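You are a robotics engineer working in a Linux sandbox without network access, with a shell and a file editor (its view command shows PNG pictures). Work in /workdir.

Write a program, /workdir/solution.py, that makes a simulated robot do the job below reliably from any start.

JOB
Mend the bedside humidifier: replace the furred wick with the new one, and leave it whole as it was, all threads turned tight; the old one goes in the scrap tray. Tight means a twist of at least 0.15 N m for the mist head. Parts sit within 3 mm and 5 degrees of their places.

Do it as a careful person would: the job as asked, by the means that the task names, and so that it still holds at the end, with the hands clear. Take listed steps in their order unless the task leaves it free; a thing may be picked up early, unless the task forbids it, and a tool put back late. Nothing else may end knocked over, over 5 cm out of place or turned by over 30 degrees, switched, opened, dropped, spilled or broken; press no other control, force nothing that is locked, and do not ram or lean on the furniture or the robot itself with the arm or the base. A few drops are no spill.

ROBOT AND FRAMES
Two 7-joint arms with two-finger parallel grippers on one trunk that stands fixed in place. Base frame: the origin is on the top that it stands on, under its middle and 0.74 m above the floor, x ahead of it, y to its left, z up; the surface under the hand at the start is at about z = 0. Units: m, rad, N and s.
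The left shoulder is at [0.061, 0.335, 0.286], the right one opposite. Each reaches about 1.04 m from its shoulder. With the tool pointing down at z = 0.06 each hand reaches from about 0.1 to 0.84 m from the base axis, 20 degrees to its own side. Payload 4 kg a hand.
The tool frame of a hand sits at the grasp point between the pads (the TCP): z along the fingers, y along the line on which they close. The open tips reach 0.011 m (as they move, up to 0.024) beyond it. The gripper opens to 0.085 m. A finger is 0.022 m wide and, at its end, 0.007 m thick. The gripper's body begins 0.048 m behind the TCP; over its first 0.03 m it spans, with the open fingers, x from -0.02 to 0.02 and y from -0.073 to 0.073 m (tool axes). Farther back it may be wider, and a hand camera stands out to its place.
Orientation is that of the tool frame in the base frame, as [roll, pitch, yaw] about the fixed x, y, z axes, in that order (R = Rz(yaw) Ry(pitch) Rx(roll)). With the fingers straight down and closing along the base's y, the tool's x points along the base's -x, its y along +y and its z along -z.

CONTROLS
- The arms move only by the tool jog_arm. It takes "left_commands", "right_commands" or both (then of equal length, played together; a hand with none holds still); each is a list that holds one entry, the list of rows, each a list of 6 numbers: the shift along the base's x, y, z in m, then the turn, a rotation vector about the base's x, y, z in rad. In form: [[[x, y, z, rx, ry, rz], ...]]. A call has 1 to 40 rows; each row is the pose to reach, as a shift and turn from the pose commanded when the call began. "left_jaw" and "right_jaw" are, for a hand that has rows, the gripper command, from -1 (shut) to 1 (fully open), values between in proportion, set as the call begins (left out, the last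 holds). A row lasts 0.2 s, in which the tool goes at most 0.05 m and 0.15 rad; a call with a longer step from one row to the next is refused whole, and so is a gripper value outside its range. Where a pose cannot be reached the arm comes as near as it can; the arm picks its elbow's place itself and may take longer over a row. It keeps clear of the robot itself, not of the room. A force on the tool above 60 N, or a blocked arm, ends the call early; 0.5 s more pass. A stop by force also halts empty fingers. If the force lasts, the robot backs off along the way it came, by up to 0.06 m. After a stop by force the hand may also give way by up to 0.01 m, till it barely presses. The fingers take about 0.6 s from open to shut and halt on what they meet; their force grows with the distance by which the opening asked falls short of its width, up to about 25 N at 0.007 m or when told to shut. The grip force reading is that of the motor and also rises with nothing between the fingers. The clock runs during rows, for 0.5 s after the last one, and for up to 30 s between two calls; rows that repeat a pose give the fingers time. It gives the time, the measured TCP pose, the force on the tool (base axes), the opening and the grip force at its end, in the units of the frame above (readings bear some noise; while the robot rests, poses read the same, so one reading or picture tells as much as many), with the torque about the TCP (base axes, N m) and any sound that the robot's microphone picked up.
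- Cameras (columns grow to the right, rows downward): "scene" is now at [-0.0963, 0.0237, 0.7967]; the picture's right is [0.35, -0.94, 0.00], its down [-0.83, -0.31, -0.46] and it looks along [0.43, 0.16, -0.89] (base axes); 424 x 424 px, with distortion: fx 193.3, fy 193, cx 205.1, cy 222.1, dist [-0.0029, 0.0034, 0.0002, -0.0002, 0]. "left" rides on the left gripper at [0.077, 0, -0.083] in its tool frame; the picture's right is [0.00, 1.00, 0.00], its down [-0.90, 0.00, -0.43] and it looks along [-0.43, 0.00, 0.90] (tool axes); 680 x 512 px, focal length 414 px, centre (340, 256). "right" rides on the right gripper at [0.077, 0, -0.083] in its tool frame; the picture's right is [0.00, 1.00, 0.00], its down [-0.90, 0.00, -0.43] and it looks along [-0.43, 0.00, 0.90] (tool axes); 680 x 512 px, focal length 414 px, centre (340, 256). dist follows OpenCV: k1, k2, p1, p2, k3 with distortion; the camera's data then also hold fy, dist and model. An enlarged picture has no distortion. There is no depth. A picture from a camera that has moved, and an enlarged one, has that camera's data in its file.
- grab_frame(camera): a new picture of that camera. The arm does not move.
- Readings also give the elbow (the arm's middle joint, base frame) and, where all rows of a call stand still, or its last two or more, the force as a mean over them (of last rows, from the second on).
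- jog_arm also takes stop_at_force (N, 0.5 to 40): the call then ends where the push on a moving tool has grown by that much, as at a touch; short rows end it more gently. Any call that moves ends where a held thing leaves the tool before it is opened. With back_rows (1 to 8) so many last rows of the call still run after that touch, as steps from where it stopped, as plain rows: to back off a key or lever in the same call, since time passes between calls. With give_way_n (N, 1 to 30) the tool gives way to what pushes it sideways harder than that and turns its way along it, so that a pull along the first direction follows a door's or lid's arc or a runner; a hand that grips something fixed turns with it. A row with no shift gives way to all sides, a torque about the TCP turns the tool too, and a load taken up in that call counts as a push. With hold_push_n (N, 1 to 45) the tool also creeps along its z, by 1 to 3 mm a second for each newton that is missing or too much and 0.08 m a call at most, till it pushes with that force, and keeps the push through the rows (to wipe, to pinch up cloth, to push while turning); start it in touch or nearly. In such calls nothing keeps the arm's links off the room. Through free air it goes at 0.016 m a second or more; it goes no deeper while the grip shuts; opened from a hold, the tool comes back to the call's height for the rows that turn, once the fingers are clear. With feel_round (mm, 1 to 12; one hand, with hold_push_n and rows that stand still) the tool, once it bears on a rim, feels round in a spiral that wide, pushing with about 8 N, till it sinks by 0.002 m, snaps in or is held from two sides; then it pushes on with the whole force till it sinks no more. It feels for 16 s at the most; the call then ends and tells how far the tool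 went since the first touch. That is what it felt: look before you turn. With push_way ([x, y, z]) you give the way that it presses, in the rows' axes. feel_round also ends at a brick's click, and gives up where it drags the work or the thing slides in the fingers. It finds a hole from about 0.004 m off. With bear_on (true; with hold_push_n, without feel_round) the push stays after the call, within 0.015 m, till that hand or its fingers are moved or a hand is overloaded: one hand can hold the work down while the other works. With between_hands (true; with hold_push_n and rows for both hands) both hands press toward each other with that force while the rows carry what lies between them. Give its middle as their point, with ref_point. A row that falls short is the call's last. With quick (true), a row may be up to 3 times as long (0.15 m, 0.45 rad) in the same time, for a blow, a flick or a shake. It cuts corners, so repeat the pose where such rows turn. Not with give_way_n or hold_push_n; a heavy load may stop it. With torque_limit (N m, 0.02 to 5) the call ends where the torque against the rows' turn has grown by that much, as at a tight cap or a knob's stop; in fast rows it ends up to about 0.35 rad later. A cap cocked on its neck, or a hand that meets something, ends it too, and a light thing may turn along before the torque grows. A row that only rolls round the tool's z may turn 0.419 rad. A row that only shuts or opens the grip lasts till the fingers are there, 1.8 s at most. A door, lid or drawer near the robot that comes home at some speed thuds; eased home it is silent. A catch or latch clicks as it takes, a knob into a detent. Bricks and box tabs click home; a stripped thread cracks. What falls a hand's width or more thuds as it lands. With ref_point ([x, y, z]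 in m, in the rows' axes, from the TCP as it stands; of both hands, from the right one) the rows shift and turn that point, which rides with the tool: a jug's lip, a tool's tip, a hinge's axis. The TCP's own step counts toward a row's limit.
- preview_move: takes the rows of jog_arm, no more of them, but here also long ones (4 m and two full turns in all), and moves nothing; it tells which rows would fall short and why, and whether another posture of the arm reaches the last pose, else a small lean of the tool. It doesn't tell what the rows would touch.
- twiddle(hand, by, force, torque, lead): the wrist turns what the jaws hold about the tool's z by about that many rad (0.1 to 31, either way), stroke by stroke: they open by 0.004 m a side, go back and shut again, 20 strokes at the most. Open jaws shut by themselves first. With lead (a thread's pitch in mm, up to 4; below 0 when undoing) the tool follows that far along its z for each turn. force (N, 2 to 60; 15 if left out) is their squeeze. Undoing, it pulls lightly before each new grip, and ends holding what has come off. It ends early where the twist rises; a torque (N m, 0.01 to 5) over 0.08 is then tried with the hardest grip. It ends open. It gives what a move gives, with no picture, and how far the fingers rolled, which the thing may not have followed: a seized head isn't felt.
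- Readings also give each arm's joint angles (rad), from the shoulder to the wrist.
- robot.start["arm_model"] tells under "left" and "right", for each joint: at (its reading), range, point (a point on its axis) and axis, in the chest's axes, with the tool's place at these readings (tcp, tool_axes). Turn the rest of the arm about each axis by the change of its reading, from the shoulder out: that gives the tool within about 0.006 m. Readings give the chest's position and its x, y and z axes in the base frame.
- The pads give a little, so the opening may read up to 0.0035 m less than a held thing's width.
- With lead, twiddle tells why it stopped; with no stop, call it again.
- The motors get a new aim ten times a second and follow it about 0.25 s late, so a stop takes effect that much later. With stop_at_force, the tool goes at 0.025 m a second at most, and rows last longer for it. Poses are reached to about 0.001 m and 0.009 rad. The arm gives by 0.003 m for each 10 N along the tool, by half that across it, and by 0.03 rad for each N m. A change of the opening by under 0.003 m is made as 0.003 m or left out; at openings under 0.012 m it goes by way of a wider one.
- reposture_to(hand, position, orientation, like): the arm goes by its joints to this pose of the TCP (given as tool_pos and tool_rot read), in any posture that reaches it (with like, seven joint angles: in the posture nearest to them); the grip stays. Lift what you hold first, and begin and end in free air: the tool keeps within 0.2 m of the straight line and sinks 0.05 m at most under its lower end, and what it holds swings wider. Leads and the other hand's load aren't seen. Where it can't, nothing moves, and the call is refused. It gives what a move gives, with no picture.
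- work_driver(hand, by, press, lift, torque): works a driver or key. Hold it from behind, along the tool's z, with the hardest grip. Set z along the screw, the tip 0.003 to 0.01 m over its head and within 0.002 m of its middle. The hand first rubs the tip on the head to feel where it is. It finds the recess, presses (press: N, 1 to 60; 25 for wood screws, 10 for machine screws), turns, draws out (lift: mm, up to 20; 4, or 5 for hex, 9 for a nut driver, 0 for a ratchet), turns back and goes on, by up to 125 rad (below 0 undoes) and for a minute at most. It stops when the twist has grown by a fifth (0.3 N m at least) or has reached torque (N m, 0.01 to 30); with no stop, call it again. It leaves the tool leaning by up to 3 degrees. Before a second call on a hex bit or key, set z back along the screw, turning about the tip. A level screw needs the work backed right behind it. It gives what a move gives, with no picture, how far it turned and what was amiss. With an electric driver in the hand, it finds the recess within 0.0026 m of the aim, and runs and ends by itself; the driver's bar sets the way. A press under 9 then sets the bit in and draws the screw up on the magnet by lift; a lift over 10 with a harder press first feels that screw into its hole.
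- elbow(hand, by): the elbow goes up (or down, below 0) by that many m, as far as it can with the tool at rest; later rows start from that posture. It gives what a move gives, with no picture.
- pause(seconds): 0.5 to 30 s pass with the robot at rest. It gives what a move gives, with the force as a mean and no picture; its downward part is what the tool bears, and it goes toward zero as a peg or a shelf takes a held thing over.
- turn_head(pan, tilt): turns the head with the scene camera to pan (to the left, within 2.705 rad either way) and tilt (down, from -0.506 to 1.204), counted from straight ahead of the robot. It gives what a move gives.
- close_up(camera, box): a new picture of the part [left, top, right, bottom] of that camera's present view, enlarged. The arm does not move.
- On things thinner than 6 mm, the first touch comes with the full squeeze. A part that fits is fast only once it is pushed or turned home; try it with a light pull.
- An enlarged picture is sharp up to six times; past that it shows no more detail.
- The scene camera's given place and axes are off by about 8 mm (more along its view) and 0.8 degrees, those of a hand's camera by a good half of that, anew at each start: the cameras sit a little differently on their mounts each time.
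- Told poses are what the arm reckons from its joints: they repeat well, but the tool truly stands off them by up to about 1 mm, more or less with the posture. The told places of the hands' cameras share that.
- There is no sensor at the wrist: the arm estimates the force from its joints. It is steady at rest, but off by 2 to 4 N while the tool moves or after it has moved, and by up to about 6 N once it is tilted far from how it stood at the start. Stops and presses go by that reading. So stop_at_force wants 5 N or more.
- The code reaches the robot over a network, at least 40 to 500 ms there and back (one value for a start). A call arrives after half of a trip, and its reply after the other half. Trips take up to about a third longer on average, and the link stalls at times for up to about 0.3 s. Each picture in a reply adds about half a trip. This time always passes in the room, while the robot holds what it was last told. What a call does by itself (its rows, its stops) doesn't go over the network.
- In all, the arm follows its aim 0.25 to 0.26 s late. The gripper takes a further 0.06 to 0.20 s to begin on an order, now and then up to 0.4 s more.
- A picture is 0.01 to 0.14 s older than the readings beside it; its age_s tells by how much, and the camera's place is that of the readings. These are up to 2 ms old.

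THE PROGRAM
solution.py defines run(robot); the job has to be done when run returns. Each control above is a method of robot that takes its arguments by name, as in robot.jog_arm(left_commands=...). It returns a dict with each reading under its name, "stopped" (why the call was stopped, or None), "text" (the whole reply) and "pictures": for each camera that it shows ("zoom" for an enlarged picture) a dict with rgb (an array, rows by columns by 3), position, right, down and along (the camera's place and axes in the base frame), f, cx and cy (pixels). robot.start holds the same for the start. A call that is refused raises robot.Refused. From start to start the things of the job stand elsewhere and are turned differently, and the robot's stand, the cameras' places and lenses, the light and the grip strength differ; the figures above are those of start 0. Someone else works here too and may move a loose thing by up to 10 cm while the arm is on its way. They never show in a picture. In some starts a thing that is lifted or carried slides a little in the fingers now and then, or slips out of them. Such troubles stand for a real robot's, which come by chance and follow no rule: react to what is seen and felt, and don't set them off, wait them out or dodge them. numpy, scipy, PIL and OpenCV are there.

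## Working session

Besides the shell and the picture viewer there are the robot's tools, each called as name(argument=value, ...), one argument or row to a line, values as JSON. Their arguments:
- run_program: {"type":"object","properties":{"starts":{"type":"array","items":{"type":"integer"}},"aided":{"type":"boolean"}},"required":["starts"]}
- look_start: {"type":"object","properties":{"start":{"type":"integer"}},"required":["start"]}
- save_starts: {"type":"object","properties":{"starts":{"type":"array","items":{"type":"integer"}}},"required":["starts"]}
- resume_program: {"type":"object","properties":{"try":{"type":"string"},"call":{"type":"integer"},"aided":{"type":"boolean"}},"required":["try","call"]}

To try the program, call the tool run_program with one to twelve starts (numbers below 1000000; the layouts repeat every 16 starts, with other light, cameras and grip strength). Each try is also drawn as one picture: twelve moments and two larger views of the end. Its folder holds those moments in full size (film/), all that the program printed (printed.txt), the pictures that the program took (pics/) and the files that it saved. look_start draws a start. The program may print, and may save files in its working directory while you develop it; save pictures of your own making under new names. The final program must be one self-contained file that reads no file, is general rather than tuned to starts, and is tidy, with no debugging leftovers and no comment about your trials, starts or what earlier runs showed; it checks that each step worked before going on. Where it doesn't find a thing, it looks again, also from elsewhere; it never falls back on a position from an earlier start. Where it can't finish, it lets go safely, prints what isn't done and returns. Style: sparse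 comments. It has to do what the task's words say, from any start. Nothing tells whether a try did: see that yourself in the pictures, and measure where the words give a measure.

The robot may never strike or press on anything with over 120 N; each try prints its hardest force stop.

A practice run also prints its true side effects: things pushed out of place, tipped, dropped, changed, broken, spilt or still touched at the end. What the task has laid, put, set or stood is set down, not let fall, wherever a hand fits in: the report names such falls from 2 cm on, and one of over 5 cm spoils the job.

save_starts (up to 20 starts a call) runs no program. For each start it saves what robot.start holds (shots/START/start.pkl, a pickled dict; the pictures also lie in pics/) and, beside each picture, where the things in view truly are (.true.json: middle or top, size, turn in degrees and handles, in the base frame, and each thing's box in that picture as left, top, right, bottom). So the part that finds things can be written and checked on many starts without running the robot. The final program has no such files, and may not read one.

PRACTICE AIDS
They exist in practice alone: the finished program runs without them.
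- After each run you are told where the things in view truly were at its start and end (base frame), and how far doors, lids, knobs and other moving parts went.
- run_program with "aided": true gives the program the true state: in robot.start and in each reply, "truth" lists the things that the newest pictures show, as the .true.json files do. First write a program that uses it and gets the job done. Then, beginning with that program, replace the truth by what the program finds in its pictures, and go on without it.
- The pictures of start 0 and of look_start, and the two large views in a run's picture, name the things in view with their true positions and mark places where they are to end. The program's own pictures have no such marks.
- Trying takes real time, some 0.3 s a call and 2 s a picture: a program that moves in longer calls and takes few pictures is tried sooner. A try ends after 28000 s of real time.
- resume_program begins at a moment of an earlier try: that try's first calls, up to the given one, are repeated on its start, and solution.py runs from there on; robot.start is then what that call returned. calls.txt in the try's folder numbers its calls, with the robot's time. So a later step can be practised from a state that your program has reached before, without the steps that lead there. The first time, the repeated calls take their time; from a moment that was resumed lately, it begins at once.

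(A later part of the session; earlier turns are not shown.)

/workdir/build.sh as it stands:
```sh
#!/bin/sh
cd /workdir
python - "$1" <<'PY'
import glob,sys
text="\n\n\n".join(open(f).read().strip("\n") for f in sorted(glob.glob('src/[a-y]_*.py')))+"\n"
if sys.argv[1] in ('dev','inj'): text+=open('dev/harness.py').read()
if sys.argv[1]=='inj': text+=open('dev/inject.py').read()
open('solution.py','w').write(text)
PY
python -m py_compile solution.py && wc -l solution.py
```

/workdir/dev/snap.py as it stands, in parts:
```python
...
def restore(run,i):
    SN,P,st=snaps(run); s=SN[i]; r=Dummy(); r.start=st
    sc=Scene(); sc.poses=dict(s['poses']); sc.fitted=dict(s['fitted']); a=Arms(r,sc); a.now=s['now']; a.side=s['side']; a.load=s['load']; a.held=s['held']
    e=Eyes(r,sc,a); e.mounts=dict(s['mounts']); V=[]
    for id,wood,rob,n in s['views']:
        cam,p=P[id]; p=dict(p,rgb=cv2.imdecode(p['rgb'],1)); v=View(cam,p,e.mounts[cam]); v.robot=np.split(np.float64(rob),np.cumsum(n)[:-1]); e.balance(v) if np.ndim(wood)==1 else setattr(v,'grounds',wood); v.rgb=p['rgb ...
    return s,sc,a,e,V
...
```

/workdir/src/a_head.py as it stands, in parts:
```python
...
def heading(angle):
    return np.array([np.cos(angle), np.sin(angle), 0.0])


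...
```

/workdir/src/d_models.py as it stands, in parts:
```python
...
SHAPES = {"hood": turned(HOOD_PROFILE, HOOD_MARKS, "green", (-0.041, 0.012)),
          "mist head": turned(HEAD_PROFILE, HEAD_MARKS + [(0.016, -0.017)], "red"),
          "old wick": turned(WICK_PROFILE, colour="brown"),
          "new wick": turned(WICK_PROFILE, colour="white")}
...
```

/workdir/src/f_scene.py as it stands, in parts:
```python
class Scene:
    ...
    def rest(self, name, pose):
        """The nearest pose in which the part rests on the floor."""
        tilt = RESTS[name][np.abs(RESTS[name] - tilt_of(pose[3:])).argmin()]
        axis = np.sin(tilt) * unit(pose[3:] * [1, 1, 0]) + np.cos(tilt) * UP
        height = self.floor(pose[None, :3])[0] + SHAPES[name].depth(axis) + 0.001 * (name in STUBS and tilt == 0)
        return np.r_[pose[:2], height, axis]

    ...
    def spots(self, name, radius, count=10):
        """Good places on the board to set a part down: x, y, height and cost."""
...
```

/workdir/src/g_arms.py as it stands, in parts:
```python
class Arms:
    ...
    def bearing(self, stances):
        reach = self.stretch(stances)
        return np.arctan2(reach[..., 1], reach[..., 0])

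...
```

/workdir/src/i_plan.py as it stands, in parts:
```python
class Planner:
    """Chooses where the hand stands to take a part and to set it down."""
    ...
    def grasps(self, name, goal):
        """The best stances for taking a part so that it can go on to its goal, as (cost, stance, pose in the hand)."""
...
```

```bash
cd /workdir; cat src/f_scene.py src/b_shapes.py src/d_models.py; cat dev/snap.py
```

```text
class Scene:
    """Where things are believed to be."""

    def __init__(self):
        self.poses = {"mast": np.array([0.0, 0, 0, 1, 0, 0])}
        self.fitted = {name: SEATS[name] for name in ("old wick", "mist head", "hood")}
        self.last_seen = {}
        self.mistaken = []

    def shape(self, name):
        if name == "body":
            return BODIES[max(self.fitted, key=SEATS.get, default=None)]
        return SHAPES.get(name) or FURNITURE[name]

    def seat(self, name):
        return np.r_[self.poses["body"][:3] + self.fitted.get(name, SEATS[name]) * UP, UP]

    def where(self, name):
        return self.seat(name) if name in self.fitted else self.poses.get(name)

    def forget(self, name):
        self.fitted.pop(name, None)
        self.poses.pop(name, None)

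    def lose(self, name, pose):
        self.last_seen[name] = pose
        self.forget(name)

    def distrust(self, name, pose):
        """A penalty for finding a part where it was sought in vain before."""
        return 0.25 * sum(other == name and np.linalg.norm((place - pose)[:2]) < 0.04 for other, place in self.mistaken)

    def without(self, name):
        scene = Scene()
        scene.poses, scene.fitted = dict(self.poses), dict(self.fitted)
        scene.forget(name)
        return scene

    def local(self, name, points):
        return (points - self.poses[name][:3]) @ Flat.axes(self.poses[name][None])[0].T

    def inset(self, name, points):
        """How far the points lie inside the outline of the board or the tray."""
        return (FURNITURE[name].boxes[0, 3:5] - np.abs(self.local(name, points)[..., :2])).min(-1)

    def floor(self, points):
        level = BOARD_TOP * (self.inset("board", points) > 0)
        return level + (TRAY_FLOOR * (self.inset("tray", points) > 0) if "tray" in self.poses else 0)

    def hulls(self, skip):
        return [hull for name, pose in self.poses.items() if name not in (*skip, "board", "tray")
                for hull in self.shape(name).hulls(pose)]

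    def gaps(self, points, skip=(), most=0.05):
        """The distance from each point to the nearest thing, up to a limit."""
        gap = np.full(points.shape[:-1], most) if "table" in skip else np.minimum(points[..., 2], most)
        for name, pose in self.poses.items():
            if name not in skip:
                shape = self.shape(name)
                near = (np.abs(points - pose[:3]) < shape.span + most).all(-1) & (points[..., 2] < pose[2] + shape.top + most)
                gap[near] = np.minimum(gap[near], shape.distance(pose, points[near]))
        return gap

    def clearance(self, stances, cloud, skip=(), shifts=(0.0,)):
        """The least gap round a cloud of points that rides with the tool, at each stance and so far from it."""
        points = cloud @ tool_axes(stances)
        return np.min([self.gaps(points + (stances[:, :3] + shift)[:, None], skip).min(1) for shift in shifts], axis=0)

    def doubt(self, name, poses):
        """A penalty for poses that float, reach into other things, or lean on nothing."""
        shape = SHAPES[name]
        points = shape.corners(poses) if name == "hood" else np.concatenate([shape.corners(poses), shape.inside(poses)], 1)
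        beside = self.gaps(points, (name, "table", "board"), 0.02).min(1)
        gap = np.minimum(beside, (points[..., 2] - BOARD_TOP * (self.inset("board", points) > 0.005)).min(1))
        lean = np.abs(np.arccos(np.clip(poses[:, 5:], -1, 1)) - RESTS[name]).min(1)
        lean = np.clip(0.5 * (lean - 0.08), 0, np.where(beside < 0.008, 0.1, 0.22))
        return np.minimum(25 * np.maximum(np.abs(gap - 0.002) - 0.007, 0), 0.5) + lean

    def rest(self, name, pose):
        """The nearest pose in which the part rests on the floor."""
        tilt = RESTS[name][np.abs(RESTS[name] - tilt_of(pose[3:])).argmin()]
        axis = np.sin(tilt) * unit(pose[3:] * [1, 1, 0]) + np.cos(tilt) * UP
        height = self.floor(pose[None, :3])[0] + SHAPES[name].depth(axis) + 0.001 * (name in STUBS and tilt == 0)
        return np.r_[pose[:2], height, axis]

    def stands(self, name):
        """Whether the part stands upright on the board or the table, free of the body."""
        pose, shape = self.poses.get(name), SHAPES[name]
        return (pose is not None and tilt_of(pose[3:]) < 0.12 and pose[2] + shape.z[0] < BOARD_TOP + 0.008
                and np.linalg.norm((pose - self.poses["body"])[:2]) > 0.054 + shape.r.max())

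    def scrapped(self):
        pose = self.poses.get("old wick")
        if pose is None or "tray" not in self.poses:
            return False
        ends = pose[:3] + np.outer((-0.04, 0.04), pose[3:])
        return self.inset("tray", ends).min() > 0.002 and pose[2] < self.poses["tray"][2] + 0.025

    def spots(self, name, radius, count=10):
        """Good places on the board to set a part down: x, y, height and cost."""
        board, body = self.poses["board"], self.poses["body"]
        local = grid(np.arange(-0.27, 0.271, 0.01), np.arange(-0.14, 0.141, 0.01), [BOARD_TOP])
        points = board[:3] + local @ Flat.axes(board[None])[0]
        gap = self.gaps(points + 0.018 * UP, ("table", "board", name), 0.14) - radius
        good = (self.inset("board", points) > radius + 0.005) & (self.inset("tray", points) < 0) & (gap > 0.01)
        cost = 3 * np.linalg.norm(points - body[:3], axis=1)
        cost += 25 * np.maximum(0.045 - gap, 0) + 10 * np.maximum(radius + 0.03 - self.inset("board", points), 0)
        cost += 8 * np.maximum(0.2 - np.linalg.norm(points, axis=1), 0)
        # Keep off the ways of later carries, and away from the loose wick.
        for other in ("new wick", "tray"):
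            if other != name and other in self.poses:
                way = body[:2] + np.outer(np.linspace(0, 1, 12), self.poses[other][:2] - body[:2])
                cost += 15 * np.maximum(radius + 0.05 - np.linalg.norm(points[:, None, :2] - way, axis=-1).min(1), 0)
        cost[~good] = np.inf
        found = []
        while len(found) < count and np.isfinite(cost.min()):
            found.append(np.r_[points[cost.argmin()], cost.min()])
            cost[np.linalg.norm(points - found[-1][:3], axis=1) < 0.03] = np.inf
        if not found:
            raise Trouble("no free place on the board")
        return np.array(found)


# Shapes. A pose is six numbers: a position, then the axis of a round thing or the heading of a flat one.

class Round:
    """A solid of revolution, given by its profile (r, z) and the circles that show as edges."""

    def __init__(self, profile, rings, colour=None, painted=None):
        self.profile = np.array(profile, float)
        self.r, self.z = self.profile.T
        self.size = float(np.hypot(self.r, self.z - (self.z[0] + self.z[-1]) / 2).max())
        self.span = self.top = float(np.hypot(self.r, self.z).max())
        self.colour = colour
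        rim = []
        for r, z in rings:
            count = int(np.clip(r / 0.0012, 18, 40))
            rim += [(r, z, a, 2 * np.pi * r / count) for a in np.linspace(0, 2 * np.pi, count, endpoint=False)]
        r, z, a, length = np.array(rim).T
        self.rim = np.c_[r * np.cos(a), r * np.sin(a), z]
        self.rim_way = np.c_[-np.sin(a), np.cos(a), 0 * a] * length[:, None]
        sides = []
        for low, high in zip(self.profile, self.profile[1:]):
            count = int((high[1] - low[1]) / 0.005)
            sides += [(*(low + (high - low) * (i + 0.5) / count), *((high - low) / count), side)
                      for i in range(count) for side in (-1, 1)]
        self.sides = np.array(sides)
        if colour:
            a, z = grid(np.arange(6) * np.pi / 3, np.linspace(*(painted or (self.z[0], self.z[-1])), 9)[1::2]).T
            r = 0.75 * self.radius(z)
            self.core = np.c_[r * np.cos(a + 40 * z), r * np.sin(a + 40 * z), z]

    def radius(self, z):
        return np.interp(z, self.z, self.r, left=0.0, right=0.0)

    @staticmethod
    def axes(poses, toward):
        axis = poses[:, 3:]
        first = unit(toward - (toward * axis).sum(-1, keepdims=True) * axis)
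        return np.stack([first, np.cross(axis, first), axis], 1)

    def outline(self, poses, eye):
        """Edge points, their tangents scaled by the length they stand for, and which of them the eye can see."""
        axes = self.axes(poses, eye - poses[:, :3])
        eyes = np.einsum("nij,nj->ni", axes, eye - poses[:, :3])
        r, z, dr, dz, side = self.sides.T
        cos = (r + dr / dz * (eyes[:, 2:] - z)) / np.maximum(eyes[:, :1], 1e-6)
        shows = np.abs(cos) < 0.98
        cos = np.clip(cos, -1, 1)
        sin = side * np.sqrt(1 - cos ** 2)
        each = np.ones((len(poses), 1, 1))
        points = np.concatenate([self.rim * each, np.stack([r * cos, r * sin, z + 0 * cos], -1)], 1)
        ways = np.concatenate([self.rim_way * each, np.stack([dr * cos, dr * sin, dz + 0 * cos], -1)], 1)
        shows = np.concatenate([np.ones((len(poses), len(self.rim)), bool), shows], 1)
        rays = unit(eyes[:, None] - points)
        for step in (0.002, 0.005, 0.011, 0.02, 0.032, 0.046, 0.064):
            if step < 1.5 * self.size:
                probe = points + step * rays
                shows &= np.hypot(probe[..., 0], probe[..., 1]) > self.radius(probe[..., 2]) - 2e-4
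        return poses[:, None, :3] + points @ axes, ways @ axes, shows

    def inside(self, poses):
        return poses[:, None, :3] + self.core @ self.axes(poses, ASKEW)

    def hulls(self, pose):
        """Convex point clouds, one for each stretch of the profile."""
        a = np.arange(16) * np.pi / 8
        axes = self.axes(pose[None], ASKEW)[0]
        rings = [pose[:3] + np.c_[r * np.cos(a), r * np.sin(a), z + 0 * a] @ axes for r, z in self.profile]
        return [np.r_[low, high] for low, high in zip(rings, rings[1:])]

    def corners(self, poses):
        i, a = grid(np.arange(len(self.r)), np.arange(8) * np.pi / 4).T
        r, z = self.profile[i.astype(int)].T
        return poses[:, None, :3] + np.c_[r * np.cos(a), r * np.sin(a), z] @ self.axes(poses, UP + 0.01 * ASKEW)

    def skin(self, pose):
        z, share, a = grid(np.linspace(self.z[0], self.z[-1], 8), (0.5, 1), np.arange(16) * np.pi / 8).T
        r = share * self.radius(z)
        return pose[:3] + np.c_[r * np.cos(a), r * np.sin(a), z] @ self.axes(pose[None], ASKEW)[0]

    def distance(self, pose, points):
        offset = points - pose[:3]
        z = offset @ pose[3:]
        r = np.linalg.norm(offset - z[..., None] * pose[3:], axis=-1)
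        gap = np.full(r.shape, np.inf)
        corners = np.r_[[[0, self.z[0]]], self.profile, [[0, self.z[-1]]]]
        for (r0, z0), (dr, dz) in zip(corners, np.diff(corners, axis=0)):
            t = np.clip(((r - r0) * dr + (z - z0) * dz) / (dr * dr + dz * dz + 1e-12), 0, 1)
            gap = np.minimum(gap, np.hypot(r - r0 - t * dr, z - z0 - t * dz))
        return np.where(r < self.radius(z), -gap, gap)

    def depth(self, axis):
        """How far the lowest point lies under the position."""
        up = np.asarray(axis)[..., 2:]
        return (self.r * np.sqrt(np.maximum(1 - up ** 2, 0)) - self.z * up).max(-1)


class Flat:
    """A thing that stays level, given by closed edge loops and by boxes (middle, half size) that it fills."""
    colour = None

    def __init__(self, loops, boxes, step):
        points, ways = [], []
        for loop in map(np.array, loops):
            for start, way in zip(loop, np.roll(loop, -1, 0) - loop):
                count = max(int(np.linalg.norm(way) / step), 1)
                points += [start + way * (0.06 + 0.88 * (i + 0.5) / count) for i in range(count)]
                ways += [way / count] * count
        self.points, self.ways = np.array(points), np.array(ways)
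        self.size = float(np.linalg.norm(self.points, axis=1).max())
        self.boxes = np.array(boxes, float)
        corners = np.abs(self.boxes[:, :3]) + self.boxes[:, 3:]
        self.span, self.top = float(np.linalg.norm(corners, axis=1).max()), float(corners[:, 2].max())

    @staticmethod
    def axes(poses):
        ahead = poses[:, 3:]
        return np.stack([ahead, np.cross(UP, ahead), UP + 0 * ahead], 1)

    def outline(self, poses, eye):
        axes = self.axes(poses)
        return poses[:, None, :3] + self.points @ axes, self.ways @ axes, np.ones((len(poses), len(self.points)), bool)

    def hulls(self, pose):
        corners = grid((-1, 1), (-1, 1), (-1, 1))
        return [pose[:3] + (box[:3] + corners * box[3:]) @ self.axes(pose[None])[0] for box in self.boxes]

    def distance(self, pose, points):
        local = (points - pose[:3]) @ self.axes(pose[None])[0].T
        out = np.abs(local[..., None, :] - self.boxes[:, :3]) - self.boxes[:, 3:]
        return (np.linalg.norm(np.maximum(out, 0), axis=-1) + np.minimum(out.max(-1), 0)).min(-1)


def rectangle(x, y, z):
    return [(x, y, z), (-x, y, z), (-x, -y, z), (x, -y, z)]


def turned(profile, marks=(), colour=None, painted=None):
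    return Round(profile, list(profile) + list(marks), colour, painted)


def raised(points, by):
    return [(r, z + by) for r, z in points]


HOOD_PROFILE = [(0.056, -0.041), (0.056, -0.011), (0.017, 0.019), (0.017, 0.041)]
HOOD_MARKS = [(0.0107, 0.041)]
HEAD_PROFILE = [(0.022, -0.017), (0.022, 0.017)]
HEAD_MARKS = [(0.006, 0.017)]
WICK_PROFILE = [(0.011, -0.042), (0.011, 0.042)]
SEATS = {"hood": 0.109, "mist head": 0.095, "old wick": 0.065, "new wick": 0.065}
RESTS = {name: np.array([0, 2.2] if name == "hood" else [0, np.pi / 2, np.pi]) for name in SEATS}
SHAPES = {"hood": turned(HOOD_PROFILE, HOOD_MARKS, "green", (-0.041, 0.012)),
          "mist head": turned(HEAD_PROFILE, HEAD_MARKS + [(0.016, -0.017)], "red"),
          "old wick": turned(WICK_PROFILE, colour="brown"),
          "new wick": turned(WICK_PROFILE, colour="white")}
# What shows of a wick that sits in the neck.
STUBS = {name: Round([(0.011, 0.028), WICK_PROFILE[1]], WICK_PROFILE[1:], SHAPES[name].colour)
         for name in ("old wick", "new wick")}


def body_shape(top):
    """The body, from its foot, with the named part uppermost on it."""
    tank = [(0.056, 0.002), (0.056, 0.067)]
    shoulder = tank + [(0.052, 0.068), (0.052, 0.075), (0.016, 0.076)]
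    neck = shoulder + [(0.016, 0.092)]
    edges = tank + [(0.051, 0.076)]
    if top == "hood":
        above = raised(HOOD_PROFILE, SEATS[top])
        return Round(tank[:1] + above, tank[:1] + above + raised(HOOD_MARKS, SEATS[top]), "green", (0.07, 0.12))
    if top == "mist head":
        above = raised(HEAD_PROFILE, SEATS[top])
        return Round(shoulder + above, edges + above + raised(HEAD_MARKS, SEATS[top]))
    if top:
        return Round(neck + [(0.011, 0.0921), (0.011, 0.107)], edges + neck[-2:] + [(0.011, 0.107)])
    return Round(neck, edges + neck[-2:] + [(0.0125, 0.092)])


BODIES = {top: body_shape(top) for top in (None, *SHAPES)}
SOCKET = turned([(0.018, 0.0), (0.018, 0.022)], [(0.012, 0.022)])
BOARD = Flat([rectangle(0.28, 0.15, BOARD_TOP)], [(0, 0, 0.005, 0.28, 0.15, 0.005)], 0.025)
TRAY = Flat([rectangle(0.0635, 0.0535, 0.025)],
            [(0, 0, 0.002, 0.065, 0.055, 0.002)]
            + [(side * 0.0635, 0, 0.0125, 0.0015, 0.055, 0.0125) for side in (-1, 1)]
            + [(0, side * 0.0535, 0.0125, 0.065, 0.0015, 0.0125) for side in (-1, 1)], 0.008)
LEAFLET = Flat([[(0.21, -0.093, 0.002), (-0.21, -0.093, 0.002), (-0.21, 0.05, 0.265), (0.21, 0.05, 0.265)]],
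               [(0, 0.011 * i, 0.022 + 0.044 * i, 0.21, 0.096 - 0.013 * i, 0.022) for i in range(6)], 0.025)
MAST = Flat([rectangle(0.065, 0.05, 0.1)], [(0, 0, 0.05, 0.065, 0.05, 0.05), (-0.04, 0, 0.22, 0.05, 0.035, 0.12)], 0.1)
FURNITURE = {"board": BOARD, "tray": TRAY, "leaflet": LEAFLET, "mast": MAST, "socket 1": SOCKET, "socket 2": SOCKET}


def fingertip(width):
    """How far the fingers reach beyond the tool's point at this opening."""
    return np.sqrt(0.057 ** 2 - (width / 2 - 0.0063) ** 2) - 0.033


def hand_boxes(width):
    """The hand as boxes (low corner, high corner) in the tool's axes; the fingers come first."""
    tip, gap = fingertip(width), width / 2
    finger = [((-0.011, gap, tip - 0.038), (0.011, gap + 0.007, tip)),
              ((-0.008, gap + 0.007, tip - 0.04), (0.008, gap + 0.014, tip - 0.008)),
              ((-0.014, gap, tip - 0.06), (0.014, gap + 0.028, tip - 0.038)),
              ((-0.02, gap * 0.6, -0.078), (0.02, max(gap + 0.031, 0.063), tip - 0.056))]
    rest = [((-0.02, -0.04, -0.08), (0.02, 0.04, -0.048)), ((-0.038, -0.042, -0.24), (0.038, 0.042, -0.08)),
            ((0.035, -0.02, -0.11), (0.1, 0.02, -0.068)), ((0.03, -0.045, -0.165), (0.08, 0.045, -0.115)),
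            ((-0.056, -0.018, -0.115), (-0.03, 0.018, -0.07)), ((-0.055, -0.055, -0.37), (0.055, 0.055, -0.24))]
    return np.r_[finger, np.array(finger) * [1, -1, 1], rest]


def hand_cloud(width):
    points = []
    for low, high in hand_boxes(width):
        step = 0.008 if high[2] > -0.02 else 0.022 if high[2] > -0.2 else 0.045
        share = grid(*(np.linspace(0, 1, int(np.ceil(abs(side) / step)) + 1) for side in high - low))
        points.append(low + share[((share == 0) | (share == 1)).any(1)] * (high - low))
    return np.concatenate(points)


def tool_axes(stances):
    """A stance is the tool's point, the bearing of its camera side, and its pitch (camera down is positive)."""
    c, s = np.cos(stances[..., 3]), np.sin(stances[..., 3])
    cp, sp = np.cos(stances[..., 4]), np.sin(stances[..., 4])
    return np.stack([np.stack(row, -1) for row in ((c * cp, s * cp, -sp), (s, -c, 0 * c), (-c * sp, -s * sp, -cp))], -2)


def way_in(name, stances):
    """From where the hand comes down on a part, per unit of height; a fallen hood's skirt overhangs its chimney."""
    along = tool_axes(stances)[..., 2, :]
    return along / along[..., 2:] if name == "hood" else UP + 0 * along


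def before_grasp(name, stances):
    """Where the hand waits and looks before it comes down on a part."""
    stances = np.array(stances)
    stances[..., :3] += np.maximum(0.05, 0.135 - stances[..., 2:3]) * way_in(name, stances)
    return stances
from base import *
import base
N={'board':'humidifier parts board','body':'humidifier body','tray':'scrap tray','new wick':'new wick','old wick':'furred wick','hood':'humidifier hood','mist head':'mist head'}
class Dummy:
    class Refused(Exception): pass
_cache={}
def snaps(run):
    if run not in _cache: _cache.clear(); _cache[run]=pickle.load(open(f'/workdir/runs/{run}/snap.pkl','rb'))
    return _cache[run]
def restore(run,i):
    SN,P,st=snaps(run); s=SN[i]; r=Dummy(); r.start=st
    sc=Scene(); sc.poses=dict(s['poses']); sc.fitted=dict(s['fitted']); a=Arms(r,sc); a.now=s['now']; a.side=s['side']; a.load=s['load']; a.held=s['held']
    e=Eyes(r,sc,a); e.mounts=dict(s['mounts']); V=[]
    for id,wood,rob,n in s['views']:
        cam,p=P[id]; p=dict(p,rgb=cv2.imdecode(p['rgb'],1)); v=View(cam,p,e.mounts[cam]); v.robot=np.split(np.float64(rob),np.cumsum(n)[:-1]); e.balance(v) if np.ndim(wood)==1 else setattr(v,'grounds',wood); v.rgb=p['rgb']; V.append(v)
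    return s,sc,a,e,V
MER=[]
_s=base.search
def _search(*a,**k):
    r=_s(*a,**k); MER.append(round(r[1],2)); return r
base.search=_search
def redo(run,i,show=False):
    s,sc,a,e,V=restore(run,i); MER.clear(); t=time.time(); name=s['name']
    r=e.in_hand(V) if s['method']=='in_hand' else getattr(e,s['method'])(name,V,*s['args'],**s['kw'])
    pose=a.carried() if s['method']=='in_hand' else sc.where(name); T=s['truth'].get(N[name])
    err=None if pose is None or T is None else (1000*(pose[:3]-T['centre']))[:2 if name in('body','tray') else 3]
    line=f"{run}[{i}] {s['method']} {name} {s['args'][:1]} {list(s['kw'])} {r} {sorted(MER)[::-1][:5]} err {None if err is None else np.round(err,1)} tilt {pose is not None and round(np.degrees(tilt_of(pose[3:])))}/{T and T['tilt']} {'fitted' if name in sc.fitted else ''} {time.time()-t:.1f}s"
    ims=[]
    if show:
        for v in V:
            im=v.rgb.copy(); e.uncover('body' if name in sc.fitted else name,[v])
            if show==2: im[v.front<8]//=2
            if pose is not None: draw(im,v,STUBS[name] if name in STUBS and name in sc.fitted else sc.shape(name),pose)
            ims.append(im)
    return line,r,err,ims
if __name__=='__main__':
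    ims=[]
    for arg in sys.argv[1:]:
        run,idx=arg.split(':')
        for i in idx.split(','):
            l,r,err,im=redo(run,int(i),int(os.environ.get('M',1))); print(l); ims+=im
    save('v/a.png',mont(ims,min(len(ims),int(os.environ.get('C',4))),float(os.environ.get('Z',1))))
```

```bash
cd /workdir; cat src/h_eyes.py; cat dev/harness.py; cat dev/sum.py
```

```text
class Eyes:
    """Takes pictures and keeps the scene up to date from them."""

    def __init__(self, robot, scene, arms):
        self.robot, self.scene, self.arms = robot, scene, arms
        self.mounts = {camera: np.zeros(6) for camera in ("scene", "left", "right")}
        self.grounds = {}
        self.whole = None

    def look(self, camera, middle=None, width=0.3):
        if camera == "scene":
            size = np.array(self.robot.start["pictures"]["scene"]["rgb"].shape[1::-1])
            box = np.r_[0, 0, size]
            if middle is not None:
                pixel, depth = self.whole.project(middle[:3])
                half = np.clip(0.5 * width * self.whole.f / depth, size.min() / 12, size.min() / 2)
                pixel = np.clip(pixel, half, size - half)
                box = np.r_[pixel - half, pixel + half]
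            picture = self.robot.close_up(camera=camera, box=[int(edge) for edge in box])["pictures"]["zoom"]
        else:
            picture = self.robot.grab_frame(camera=camera)["pictures"][camera]
        view = View(camera, picture, self.mounts[camera])
        view.robot = self.arms.hulls()
        self.balance(view)
        return view

    def both(self, middle):
        return [self.look(self.arms.side), self.look("scene", middle)]

    def overhead(self):
        return self.look("scene", self.scene.poses["board"], 0.9)

    def balance(self, view):
        """Take the board's wood and the table round it as the measures for colours."""
        if "board" not in self.scene.poses:
            return
        board = self.scene.poses["board"]
        local = grid(np.linspace(-0.36, 0.36, 49), np.linspace(-0.23, 0.23, 31), [BOARD_TOP])
        points = board[:3] + local @ Flat.axes(board[None])[0]
        self.uncover(None, [view])
        pixels, depth = view.project(points)
        inset, bare = self.scene.inset("board", points), view.sees(pixels, depth) & (self.scene.floor(points) < BOARD_TOP + 0.001)
        grounds = self.grounds.setdefault(view.camera, view.grounds)
        for i, where in enumerate((bare & (inset > 0.02), bare & (inset < -0.02))):
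            if where.sum() > 40:
                grounds[i] = np.median(view.sample(view.tone, pixels[where]), axis=0)
        view.grounds = grounds.copy()

    def uncover(self, name, views):
        """Let everything but this thing hide what is behind it."""
        hulls = self.scene.hulls((name,))
        if self.arms.load not in (None, name):
            hulls += SHAPES[self.arms.load].hulls(self.arms.carried())
        for view in views:
            view.cover(hulls)

    def place(self, name, guesses, views, spread, least):
        """Find a thing that stays level."""
        shape = self.scene.shape(name)
        self.uncover(name, views)
        pose, merit = search(shape, guesses, views, SWIVEL if isinstance(shape, Flat) else SLIDE, spread)
        if merit > least:
            self.scene.poses[name] = pose
        return merit > least

    def on_board(self, step, turns, margin):
        board = self.scene.poses["board"]
        x, y, turn = grid(*(np.arange(-half - margin, half + margin, step) for half in BOARD.boxes[0, 3:5]), turns).T
        points = board[:3] + np.c_[x, y, 0 * x + BOARD_TOP] @ Flat.axes(board[None])[0]
        return np.c_[points, np.cos(turn), np.sin(turn), 0 * turn]

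    def track(self, name, views, wide=False):
        """Find the body or the tray again: where it was, or else farther off."""
        pose, level = self.scene.poses.get(name), name == "tray"
        if pose is not None and self.place(name, around(pose, 0.008, 0.004), views, 0.003, 0.5):
            return True
        if pose is not None and not wide:
            guesses = around(pose, 0.13, 0.009, np.arange(-0.8, 0.81, 0.16) if level else (0.0,))
        else:
            guesses = self.on_board(0.01, np.arange(0, np.pi, 0.17) if level else (0.0,), 0.05)
            guesses[:, 3:] = guesses[:, 3:] if level else UP
        return self.place(name, guesses, views, 0.006, 0.5)

    def first_look(self):
        """Find the board and what stands on and behind it, with the scene camera alone."""
        scene = self.scene
        x, y, turn = grid(np.arange(0.1, 0.9, 0.025), np.arange(-0.6, 0.61, 0.025), np.arange(36) * np.pi / 36).T
        for pan, tilt in ((0.0, 1.1), (0.5, 1.0), (-0.5, 1.0), (0.0, 0.8)):
            self.arms.call("turn_head", pan=pan, tilt=tilt)
            self.whole = self.look("scene")
            if self.place("board", np.c_[x, y, 0 * x, np.cos(turn), np.sin(turn), 0 * x], [self.whole], 0.014, 0.45):
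                break
        else:
            raise Trouble("the parts board is not to be seen")
        view = self.overhead()
        scene.poses["board"], = adjust([(BOARD, scene.poses["board"], SWIVEL)], [view, self.whole],
                                       (0.012, 0.006, 0.003), self.mounts, {"scene": DOUBTS["scene"]})
        guesses = around(scene.poses["board"], 0.6, 0.02, np.arange(-0.8, 0.81, 0.1))
        outward = guesses[:, :3] - scene.poses["board"][:3]
        guesses[:, 3:] *= np.where(np.cross(guesses[:, 3:], outward)[:, 2:] < 0, -1, 1)
        self.place("leaflet", guesses[scene.inset("board", guesses[:, :3]) < -0.08], [self.whole], 0.012, 0.25)
        if not self.track("body", [view]):
            raise Trouble("the humidifier is not to be seen")
        self.track("tray", [view])
        self.sight("new wick", [view], wide=True)
        return view

    def find_sockets(self, views):
        guesses = self.on_board(0.006, (0.0,), -0.015)
        guesses[:, 3:] = UP
        for name in ("socket 1", "socket 2"):
            free = self.scene.gaps(guesses[:, :3] + 0.018 * UP, ("table", "board", name)) > 0.012
            self.place(name, guesses[free], views, 0.003, 0.35)

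    def calibrate(self, views, overhead=None):
        """Fit the hand camera's mount to views from round the body, and the scene camera's with it."""
        scene, side = self.scene, self.arms.side
        before, seen = scene.poses["body"], []
        for view in views:
            self.uncover("body", [view])
            seen.append(search(scene.shape("body"), around(before, 0.04, 0.005), [view], SLIDE, 0.004)[0])
        shift = np.r_[np.median(seen, axis=0)[:3] - before[:3], 0, 0, 0] * (overhead is not None)
        things = [(scene.shape("body"), before + shift, SLIDE), (BOARD, scene.poses["board"] + shift, SWIVEL)]
        mounts, loose = dict(self.mounts), {side: DOUBTS["hand"]}
        body, board = adjust(things, views, (0.014, 0.01, 0.006, 0.003, 0.002, 0.0012), mounts, loose)
        if overhead is not None:
            mounts["scene"] = mounts["scene"] + np.r_[overhead.told[0] @ (body - before)[:3], 0, 0, 0]
            things = [(things[0][0], body, 0.01 * SLIDE), (BOARD, board, 0.01 * SWIVEL)]
            self.uncover("body", [overhead])
            adjust(things, [overhead], (0.01, 0.006, 0.004, 0.003), mounts, {"scene": DOUBTS["scene"]})
        if min(support(things[0][0], body[None], [view], 0.001)[0][0] for view in views) < 0.5:
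            return False
        self.mounts = mounts
        if overhead is not None:
            self.whole.mount(mounts["scene"])
            for name in scene.poses.keys() - {"mast"}:
                scene.poses[name] = scene.poses[name] + np.r_[(body - before)[:3], 0, 0, 0]
            scene.poses["board"] = board
        scene.poses["body"] = body
        return True

    def seeds(self, name, view, near=None):
        """Guesses for a part that may lie anywhere and anyhow."""
        scene, shape, axes = self.scene, SHAPES[name], all_axes(name)

        def wanted(points):
            behind_mast = (points[:, 0] < 0.03) & (np.abs(points[:, 1]) < 0.12)
            if near is not None:
                return (np.linalg.norm((points - near[:3])[:, :2], axis=1) < 0.12) & ~behind_mast
            return (scene.inset("board", points) > -0.35) & ~behind_mast

        view.cover([hull for other in ("leaflet", "mast") if other in scene.poses
                    for hull in FURNITURE[other].hulls(scene.poses[other])])
        groups = []
        for pixel in hints(view, shape.colour, wanted):
            floors, guesses = [float(scene.floor(view.on_level(pixel, 0.02))[0])], []
            if np.linalg.norm((view.on_level(pixel, 0.11)[0] - scene.poses["body"][:3])[:2]) < 0.08:
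                floors += [0.05, 0.082]
            for floor, along in grid(floors, shape.z[-1] * np.array([0] if name == "mist head" else [-0.6, 0, 0.6, 1])):
                heights = floor + shape.depth(axes) + along * axes[:, 2]
                guesses.append(np.c_[view.on_level(np.tile(pixel, (len(axes), 1)), heights) - along * axes, axes])
            groups.append(np.concatenate(guesses))
        return groups

    def standing(self, name, near=None):
        """Guesses for a part that stands upright."""
        guesses = self.on_board(0.007, (0.0,), 0.1) if near is None else around(near, 0.12, 0.005)
        guesses[:, 2] = self.scene.floor(guesses[:, :3]) + SHAPES[name].z[-1]
        guesses[:, 3:] = UP
        return guesses

    def sight(self, name, views, wide=False, near=None):
        """Find a part, near its last place or anywhere in the views, and tell whether it sits on the body."""
        scene, shape = self.scene, SHAPES[name]
        last, fitted = scene.where(name), dict(scene.fitted)
        on_body = wide or last is not None and np.linalg.norm((last - scene.poses["body"])[:2]) < 0.01
        if name in STUBS and on_body and fitted.keys() <= {name}:
            self.track("body", views)
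            pose, merit = search(STUBS[name], scene.seat(name)[None], views, SEATED, 0.002)
            if merit > 0.3 and self.neck_light(views) > (0.25 if name == "new wick" else -0.1):
                scene.forget(name)
                scene.fitted[name] = SEATS[name]
                return True
            if not wide:
                return False
        scene.fitted.pop(name, None)
        groups = [] if last is None else [around(last, 0.012, 0.004)]
        if last is not None and name not in fitted and tilt_of(last[3:]) > 0.06:
            lifts, leans = grid((-0.007, 0, 0.007, 0.014), np.arange(-2, 3) * 0.17).T
            others = moved(np.tile(last, (len(lifts), 1)), np.c_[np.outer(lifts, UP), np.outer(leans, unit(np.cross(last[3:], UP)))])
            groups += [around(scene.rest(name, last), 0.02, 0.004), np.concatenate([around(pose, 0.016, 0.004) for pose in others])]
        if wide:
            groups += [self.standing(name, near)] + [group for view in views for group in self.seeds(name, view, near)]
        self.uncover(name, views)
        finds = [search(shape, guesses, views, FREE, 0.004 if wide else 0.003, 3, lambda poses: scene.doubt(name, poses))
                 for guesses in groups]
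        finds = [(pose, merit) for pose, merit in finds if merit > (0.45 + scene.distrust(name, pose) if wide else 0.4)]
        if not finds:
            scene.fitted = fitted
            return False
        likely = scene.last_seen.get(name, scene.poses["body"]) if last is None else last
        pose, merit = max(finds, key=lambda find: find[1] - 0.4 * np.linalg.norm((find[0] - likely)[:2]) - scene.distrust(name, find[0]))
        flipped = np.r_[pose[:3], -pose[3:]]
        if name in STUBS and pose[5] < 0 or name == "mist head" and rate(shape, flipped[None], views, 0.0005)[0] > merit + 0.04:
            pose = flipped
        scene.poses[name] = self.settled(name, pose, merit, views)
        self.check_seat(name, views)
        return True

    def follow(self, name):
        """Find a part again with both cameras, where it was or near there."""
        last = self.scene.where(name)
        views = self.both(last)
        if self.sight(name, views):
            return True
        if name in self.scene.fitted and self.track("body", views) and self.sight(name, views):
            return True
        return self.sight(name, views, wide=True, near=last)

    def neck_light(self, views):
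        """How much lighter the neck's opening shows than its rim; an empty one is dark."""
        foot, contrasts = self.scene.poses["body"][:3], []
        self.uncover("body", views)
        for view in views:
            facing = np.arctan2(*(view.eye - foot)[1::-1])
            opening = grid([0.008], np.arange(16) * np.pi / 8, (0.093, 0.098, 0.103, 0.107))
            rim = grid([0.015], facing + np.linspace(-1.3, 1.3, 15), [0.091])
            lights = []
            for r, a, z in (opening.T, rim.T):
                pixels, depth = view.project(foot + np.c_[r * np.cos(a), r * np.sin(a), z])
                lights.append(view.sample(view.tone[..., 2], pixels[view.sees(pixels, depth - 0.01)]))
            if len(lights[0]) > 0.7 * len(opening) and len(lights[1]) > 0.3 * len(rim):
                contrasts.append(np.percentile(lights[0], 25) - np.median(lights[1]))
        return np.mean(contrasts) if contrasts else np.inf

    def settled(self, name, pose, merit, views):
        """Prefer the plain reading, that the part rests on the floor, if it fits as well."""
        shape, plain = SHAPES[name], self.scene.rest(name, pose)
        if np.linalg.norm(plain[3:] - pose[3:]) < 0.2 and abs(plain[2] - pose[2]) < 0.015:
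            plain, = adjust([(shape, plain, SWIVEL)], views, (0.008, 0.005, *FINE))
            if rate(shape, plain[None], views, 0.0005)[0] > merit - 0.12:
                return plain
        return pose

    def check_seat(self, name, views):
        scene, pose = self.scene, self.scene.poses[name]
        height = pose[2] - BOARD_TOP
        most = 0.003 if name == "hood" else 0.009
        if name in STUBS or not -0.003 < height - SEATS[name] < most or tilt_of(pose[3:]) > 0.07:
            return
        if name != "hood" and np.linalg.norm((pose - scene.poses["body"])[:2]) > 0.004:
            self.track("body", views)
            if np.linalg.norm((pose - scene.poses["body"])[:2]) > 0.004:
                return
        scene.forget(name)
        scene.fitted[name] = height
        scene.poses["body"] = np.r_[pose[:2], BOARD_TOP, UP]

    def in_hand(self, views):
        """See how the carried part lies between the fingers now."""
        name, pose, axes = self.arms.load, self.arms.carried(), self.arms.axes()
        x, y, z = np.c_[axes, np.zeros((3, 3))]
        spin = np.c_[np.zeros((3, 3)), axes]
        freedoms = np.array([0.004 * x, 0.0005 * y, 0.004 * z, 0.02 * spin[0], 0.15 * spin[1], 0.02 * spin[2]])
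        shifts = grid(np.arange(-3, 4) * 0.003, np.arange(-3, 4) * 0.003, np.arange(-3, 4) * 0.07)
        self.uncover(name, views)
        guesses = moved(np.tile(pose, (len(shifts), 1)), shifts @ np.array([x, z, spin[1]]))
        pose, merit = search(SHAPES[name], guesses, views, freedoms, 0.002, 5)
        if merit > 0.25:
            self.arms.hold(name, pose)

    def unchanged(self, name, view):
        pose = self.scene.where(name)
        stub = name in STUBS and name in self.scene.fitted
        self.uncover("body" if name in self.scene.fitted else name, [view])
        return pose is not None and rate(STUBS[name] if stub else self.scene.shape(name), pose[None], [view], 0.001)[0] > 0.5

    def review(self, views, skip=None, drop=False):
        """Look for whatever no longer shows where it was; with drop, forget what is not found."""
        scene = self.scene
        for name in ("body", "tray", *SHAPES):
            if name == skip or name not in scene.poses or name == "body" and skip in scene.fitted:
                continue
            self.uncover(name, views)
            merit, share = support(scene.shape(name), scene.poses[name][None], views, 0.0015)
            if share[0] > 0.5 and merit[0] < 0.4:
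                found = self.sight(name, views, True, scene.poses[name]) if name in SHAPES else self.track(name, views)
                if drop and not found and name != "body":
                    scene.lose(name, scene.poses[name])

# ---- development harness ----
import pickle, time, traceback
np.set_printoptions(precision=1, suppress=True, linewidth=200)
_MAXT = 5; _LOG = open('log.txt', 'w'); _T = {}; _SNAP = []; _PICS = []; _ST = {'t': 0, 'cpu': 0}
_N = {'board': 'humidifier parts board', 'body': 'humidifier body', 'tray': 'scrap tray', 'new wick': 'new wick',
      'old wick': 'furred wick', 'hood': 'humidifier hood', 'mist head': 'mist head'}
def _log(*a): print(f"{_ST['t']:6.1f}", *a, file=_LOG, flush=True)
class _Robot:
    def __init__(s, r): s.r = r; s.start = r.start; s.Refused = r.Refused; s.note(r.start); s.n = 0
    def note(s, r):
        for t in r.get('truth') or []:
            if 'centre' not in t: continue
            o = _T.get(t['name'])
            if o is not None and t['name'] != _N.get(_ST.get('busy')):
                d = np.r_[1000 * (np.array(t['centre']) - o['centre']), wrap(np.radians(t['yaw'] - o['yaw'])) * 57.3, t['tilt'] - o['tilt']]
                if (np.abs(d) > [2.5, 2.5, 2.5, 3, 3]).any(): _log('  MOVED', t['name'], d)
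            _T[t['name']] = t
    def __getattr__(s, name):
        def call(**k):
            s.n += 1
            try: r = getattr(s.r, name)(**k)
            except s.Refused as e: _log('  REFUSED', name, e); raise
            _ST['t'] = r.get('time', _ST['t']); s.note(r)
            if name == 'preview_move':
                if 'fall short' in r['text']: _log('  preview', r['text'][:160].replace('\n', ' '))
            elif name not in ('grab_frame', 'close_up'):
                h = k.get('hand') or ('left' if 'left_commands' in k else 'right')
                extra = {a: np.round(b, 2).tolist() for a, b in k.items() if 'commands' not in a and a not in ('hand', 'like', 'position', 'orientation')}
                _log(f'  #{s.n} {name[:4]} {h[0]}', len(k.get(h + '_commands', [[]])[0]), str(extra).replace("'", ''), 1000 * np.array(r[h + '_tool_pos']), 'F', np.array(r[h + '_wrist_force']), 'Tz', r[h + '_wrist_torque'][2],
                     'w', r[h + '_width'], 'g', r[h + '_finger_force'], (r['stopped'] or '')[:70], r.get('fingers rolled', ''), r.get('sound', ''))
            return r
        return call
def _err(name, pose):
    t = _T.get(_N.get(name))
    if pose is None or t is None: return f'{None if pose is None else 1000 * pose[:3]}'
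    d = 1000 * (pose[:3] - t['centre'])
    return f"err {d[:2]}" if name in ('body', 'tray') else f"err {d} tilt {np.degrees(tilt_of(pose[3:])):.0f}/{t['tilt']}"
_vi = View.__init__
def _vinit(s, camera, picture, mount):
    _vi(s, camera, picture, mount); s.id = len(_PICS)
    _PICS.append((camera, dict(picture, rgb=cv2.imencode('.png', np.asarray(picture['rgb']))[1])))
View.__init__ = _vinit
_se = search; _M = []
def search(*a, **k):
    r = _se(*a, **k); _M.append(round(r[1], 2)); return r
def _wrap_eyes(method):
    f = getattr(Eyes, method)
    def g(s, *a, **k):
        name, views = (s.arms.load, a[0]) if method == 'in_hand' else a[:2]
        _SNAP.append(dict(method=method, name=name, args=a[2:], kw=k, poses=dict(s.scene.poses), fitted=dict(s.scene.fitted), load=s.arms.load, held=s.arms.held, side=s.arms.side,
                          now={a: b for a, b in s.arms.now.items() if a.startswith(('left_', 'right_'))}, mounts=dict(s.mounts), truth=dict(_T), t=_ST['t'],
                          views=[(v.id, v.grounds, np.float32(np.concatenate(v.robot)), [len(h) for h in v.robot]) for v in views]))
        n = len(_SNAP) - 1; m = len(_M); t = time.process_time(); r = f(s, *a, **k)
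        _log(f' [{n}]', method, name, a[2:3], list(k), r, sorted(_M[m:])[::-1][:3], _err(name, s.arms.carried() if method == 'in_hand' else s.scene.where(name)), 'fitted' if name in s.scene.fitted else '', f'{time.process_time() - t:.1f}s')
        return r
    setattr(Eyes, method, g)
for _m in ('sight', 'track', 'in_hand'): _wrap_eyes(_m)
def _wrap_job(method):
    f = getattr(Job, method)
    def g(s, *a, **k):
        _log(method.upper(), *[x for x in a if isinstance(x, str)], s.arms.side)
        if method == 'back_off':
            _ST['cpu'] += 1
            if _ST['cpu'] > _MAXT: raise RuntimeError('too many troubles')
        if method in ('tighten', 'unscrew') and _T: _log('   REST rel', (_T['humidifier body']['yaw'] - _T['mist head']['yaw']) % 360, 'body', _T['humidifier body']['yaw'])
        if method in ('carry', 'tighten'): _ST['busy'] = a[0] if a else 'mist head'
        try: return f(s, *a, **k)
        except Trouble as e: _log('TROUBLE', method, e); raise
        finally:
            if method in ('carry', 'tighten'): _ST['busy'] = None
            if method == 'tighten' and _T: _log('TWIST', _T['mist head']['centre'], _T['humidifier body']['yaw'] - _T['mist head']['yaw'], _T['humidifier body']['yaw'])
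    setattr(Job, method, g)
for _m in ('prepare', 'calibrate', 'carry', 'put', 'unscrew', 'tighten', 'find', 'inspect', 'survey', 'back_off'): _wrap_job(_m)
_tw = Arms.twist
def _twist(s, angle, *a):
    r = _tw(s, angle, *a)
    if _T: _log('   PIECE', angle, 'Tz', r, 'head', _T['mist head']['yaw'], 'body', _T['humidifier body']['yaw'], 'rel', (_T['humidifier body']['yaw'] - _T['mist head']['yaw']) % 360, 'Fz', s.read('wrist_force')[2])
    return r
Arms.twist = _twist
_gr = Planner.grasps
def _grasps(s, name, goal):
    t = time.process_time(); r = _gr(s, name, goal)
    _log(' grasps', name, goal, s.arms.side, len(r), f'{r[0][0]:.2f} az/pitch {np.degrees(r[0][1][3:])} held {1000 * r[0][2][:3]}' if r else '', f'{time.process_time() - t:.1f}s'); return r
Planner.grasps = _grasps
_pl = Planner.placings
def _placings(s, goal):
    t = time.process_time(); r = _pl(s, goal)
    _log(' placings', len(r), f'{r[0][0]:.2f} {1000 * r[0][1][:3]} az/pitch {np.degrees(r[0][1][3:])}' if r else '', f'{time.process_time() - t:.1f}s'); return r
Planner.placings = _placings
_run = run
def run(robot):
    try: _run(_Robot(robot))
    except Exception: _log(traceback.format_exc()); print(traceback.format_exc()[-200:])
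    finally: pickle.dump((_SNAP, _PICS, {k: v for k, v in robot.start.items() if k in ('arm_model', 'chest position')}), open('snap.pkl', 'wb'))
import sys,glob,re
for d in sorted(glob.glob(f'/workdir/runs/{sys.argv[1]}_*')):
    L=open(d+'/log.txt').read().split('\n'); print('==',d.split('/')[-1],L[-2][:7])
    rest=None; P=[]; t=False
    for l in L:
        if 'TIGHTEN' in l: t=True; P=[]
        if t and 'REST' in l: rest=float(l.split()[3]); b0=float(l.split()[5])
        if t and 'PIECE' in l: w=l.split(); P.append((float(w[4]),(float(w[10])-rest+180)%360-180,(float(w[8])-b0+180)%360-180))
        if 'TWIST' in l and P:
            t=False; s=sum(p[0] for p in P[:6])/6; print('  slack %.2f'%s,' '.join('%.2f@%.0f'%(p[0]-s,p[1]) for p in P[6:]),'body',P[-1][2]); P=[]
        m=re.search(r'MOVED (.*?) \[(.*)\]',l)
        if m and max(abs(float(x)) for x in m.group(2).split()[:3])>5: print(l[:110])
        m=re.search(r'\[(\d+)\] .*err \[(.*?)\]',l)
        if m and int(m.group(1))>2 and max(abs(float(x)) for x in m.group(2).split())>3.5 or ' False ' in l or 'TROUBLE' in l and 'put' not in l or 'REFUSED' in l or 'FIND' in l or 'INJECT' in l or 'Error' in l: print(l[:150])
```

```bash
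cd /workdir; ./build.sh dev; cd dev; cat base.py | head -30; cat > t33.py <<'E'
from snap import *
s,sc,a,e,V=restore('032_start162',16); name='new wick'; pl=Planner(sc,a)
for k,v in sc.poses.items(): print(k,np.round(v,3))
print(sc.fitted, a.shoulders)
S=sc.spots(name, SHAPES[name].size); print(np.round(S,3))
for spot in S[[0,2,4,6]]:
    for side in ('left','right'):
        a.side=side; out=[]
        for ang in np.arange(6)*np.pi/6:
            sc.poses[name]=sc.rest(name,np.r_[spot[:3],heading(ang)]); G=pl.grasps(name,'aside')
            out.append(f"{np.degrees(ang):.0f}:"+(f"{G[0][0]:.1f}({np.degrees(G[0][1][4]):.0f})" if G else '-'))
        print(np.round(spot[:2],2),side,'bear',round(np.degrees(a.bearing(np.r_[spot[:3],0,0]))),out)
E
time python t33.py
```

```text
1727 solution.py
import sys,time,glob,pickle; sys.path.insert(0,'/workdir/dev')
from ds import *
from ds import load as dload
for _f in sorted(glob.glob('/workdir/src/[a-y]_*.py')): exec(compile(open(_f).read(),_f,'exec'))
np.set_printoptions(precision=2,suppress=True,linewidth=170)
def draw(im,view,shape,pose,col=(0,0,255),z=1):
    P,W,ok=[i[0] for i in shape.outline(pose[None],view.eye)]
    px,d=view.project(P); ok=ok&view.sees(px,d)
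    for p in px[ok]: cv2.circle(im,tuple(np.int32(((p+.5)*z-.5)*16).tolist()),16,col,-1,cv2.LINE_AA,4)
    return im
def flatpose(t,turn=0,z=0): return np.r_[t['centre'][:2],z,heading(np.radians(t['yaw'])+turn)]
XY=np.diag([.02,.02,0,0,0,0])[:2]; XYT=np.diag([.02,.02,0,0,0,.05])[[0,1,5]]
DOUBT={'hand':np.r_[[.004]*3,[.008]*3],'scene':np.r_[.008,.008,.012,[.014]*3]}
mast [0. 0. 0. 1. 0. 0.]
board [ 0.37 -0.07  0.    0.03  1.    0.  ]
leaflet [ 0.65 -0.11  0.    0.01 -1.    0.  ]
body [ 0.39 -0.06  0.01  0.    0.    1.  ]
tray [0.33 0.12 0.01 0.03 1.   0.  ]
new wick [ 0.16 -0.23  0.01  1.   -0.02  0.  ]
socket 1 [ 0.3  -0.23  0.01  0.    0.    1.  ]
socket 2 [ 0.41 -0.23  0.01  0.    0.    1.  ]
hood [0.45 0.05 0.05 0.   0.   1.  ]
mist head [ 0.46 -0.16  0.03  0.    0.    1.  ]
old wick [0.33 0.12 0.03 0.52 0.86 0.  ]
{} {'left': array([0.06, 0.34, 0.29]), 'right': array([ 0.06, -0.33,  0.29])}
[[ 0.27 -0.13  0.01  0.82]
 [ 0.3  -0.14  0.01  0.98]
 [ 0.27 -0.1   0.01  1.08]
 [ 0.27 -0.01  0.01  1.14]
 [ 0.33 -0.15  0.01  1.15]
 [ 0.36 -0.17  0.01  1.15]
 [ 0.46 -0.31  0.01  1.22]
 [ 0.27 -0.07  0.01  1.26]
 [ 0.27 -0.04  0.01  1.28]
 [ 0.35 -0.3   0.01  1.32]]
[ 0.27 -0.13] left bear -66 ['0:6.1(-30)', '30:13.0(-30)', '60:-', '90:6.7(30)', '120:7.1(30)', '150:7.7(30)']
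[ 0.27 -0.13] right bear 44 ['0:-', '30:-', '60:-', '90:-', '120:-', '150:-']
[ 0.27 -0.1 ] left bear -65 ['0:6.6(-30)', '30:6.2(-30)', '60:7.0(30)', '90:5.8(30)', '120:6.9(30)', '150:-']
[ 0.27 -0.1 ] right bear 47 ['0:-', '30:-', '60:-', '90:-', '120:-', '150:-']
[ 0.33 -0.15] left bear -62 ['0:5.3(-30)', '30:7.4(30)', '60:7.1(-37)', '90:-', '120:-', '150:5.6(-30)']
[ 0.33 -0.15] right bear 34 ['0:-', '30:-', '60:-', '90:-', '120:-', '150:-']
[ 0.46 -0.31] left bear -58 ['0:5.4(-30)', '30:-', '60:5.6(-37)', '90:4.6(-45)', '120:5.6(-30)', '150:4.8(-45)']
[ 0.46 -0.31] right bear 4 ['0:-', '30:-', '60:-', '90:-', '120:-', '150:-']
real	0m57.637s
user	0m57.741s
sys	0m0.040s
```

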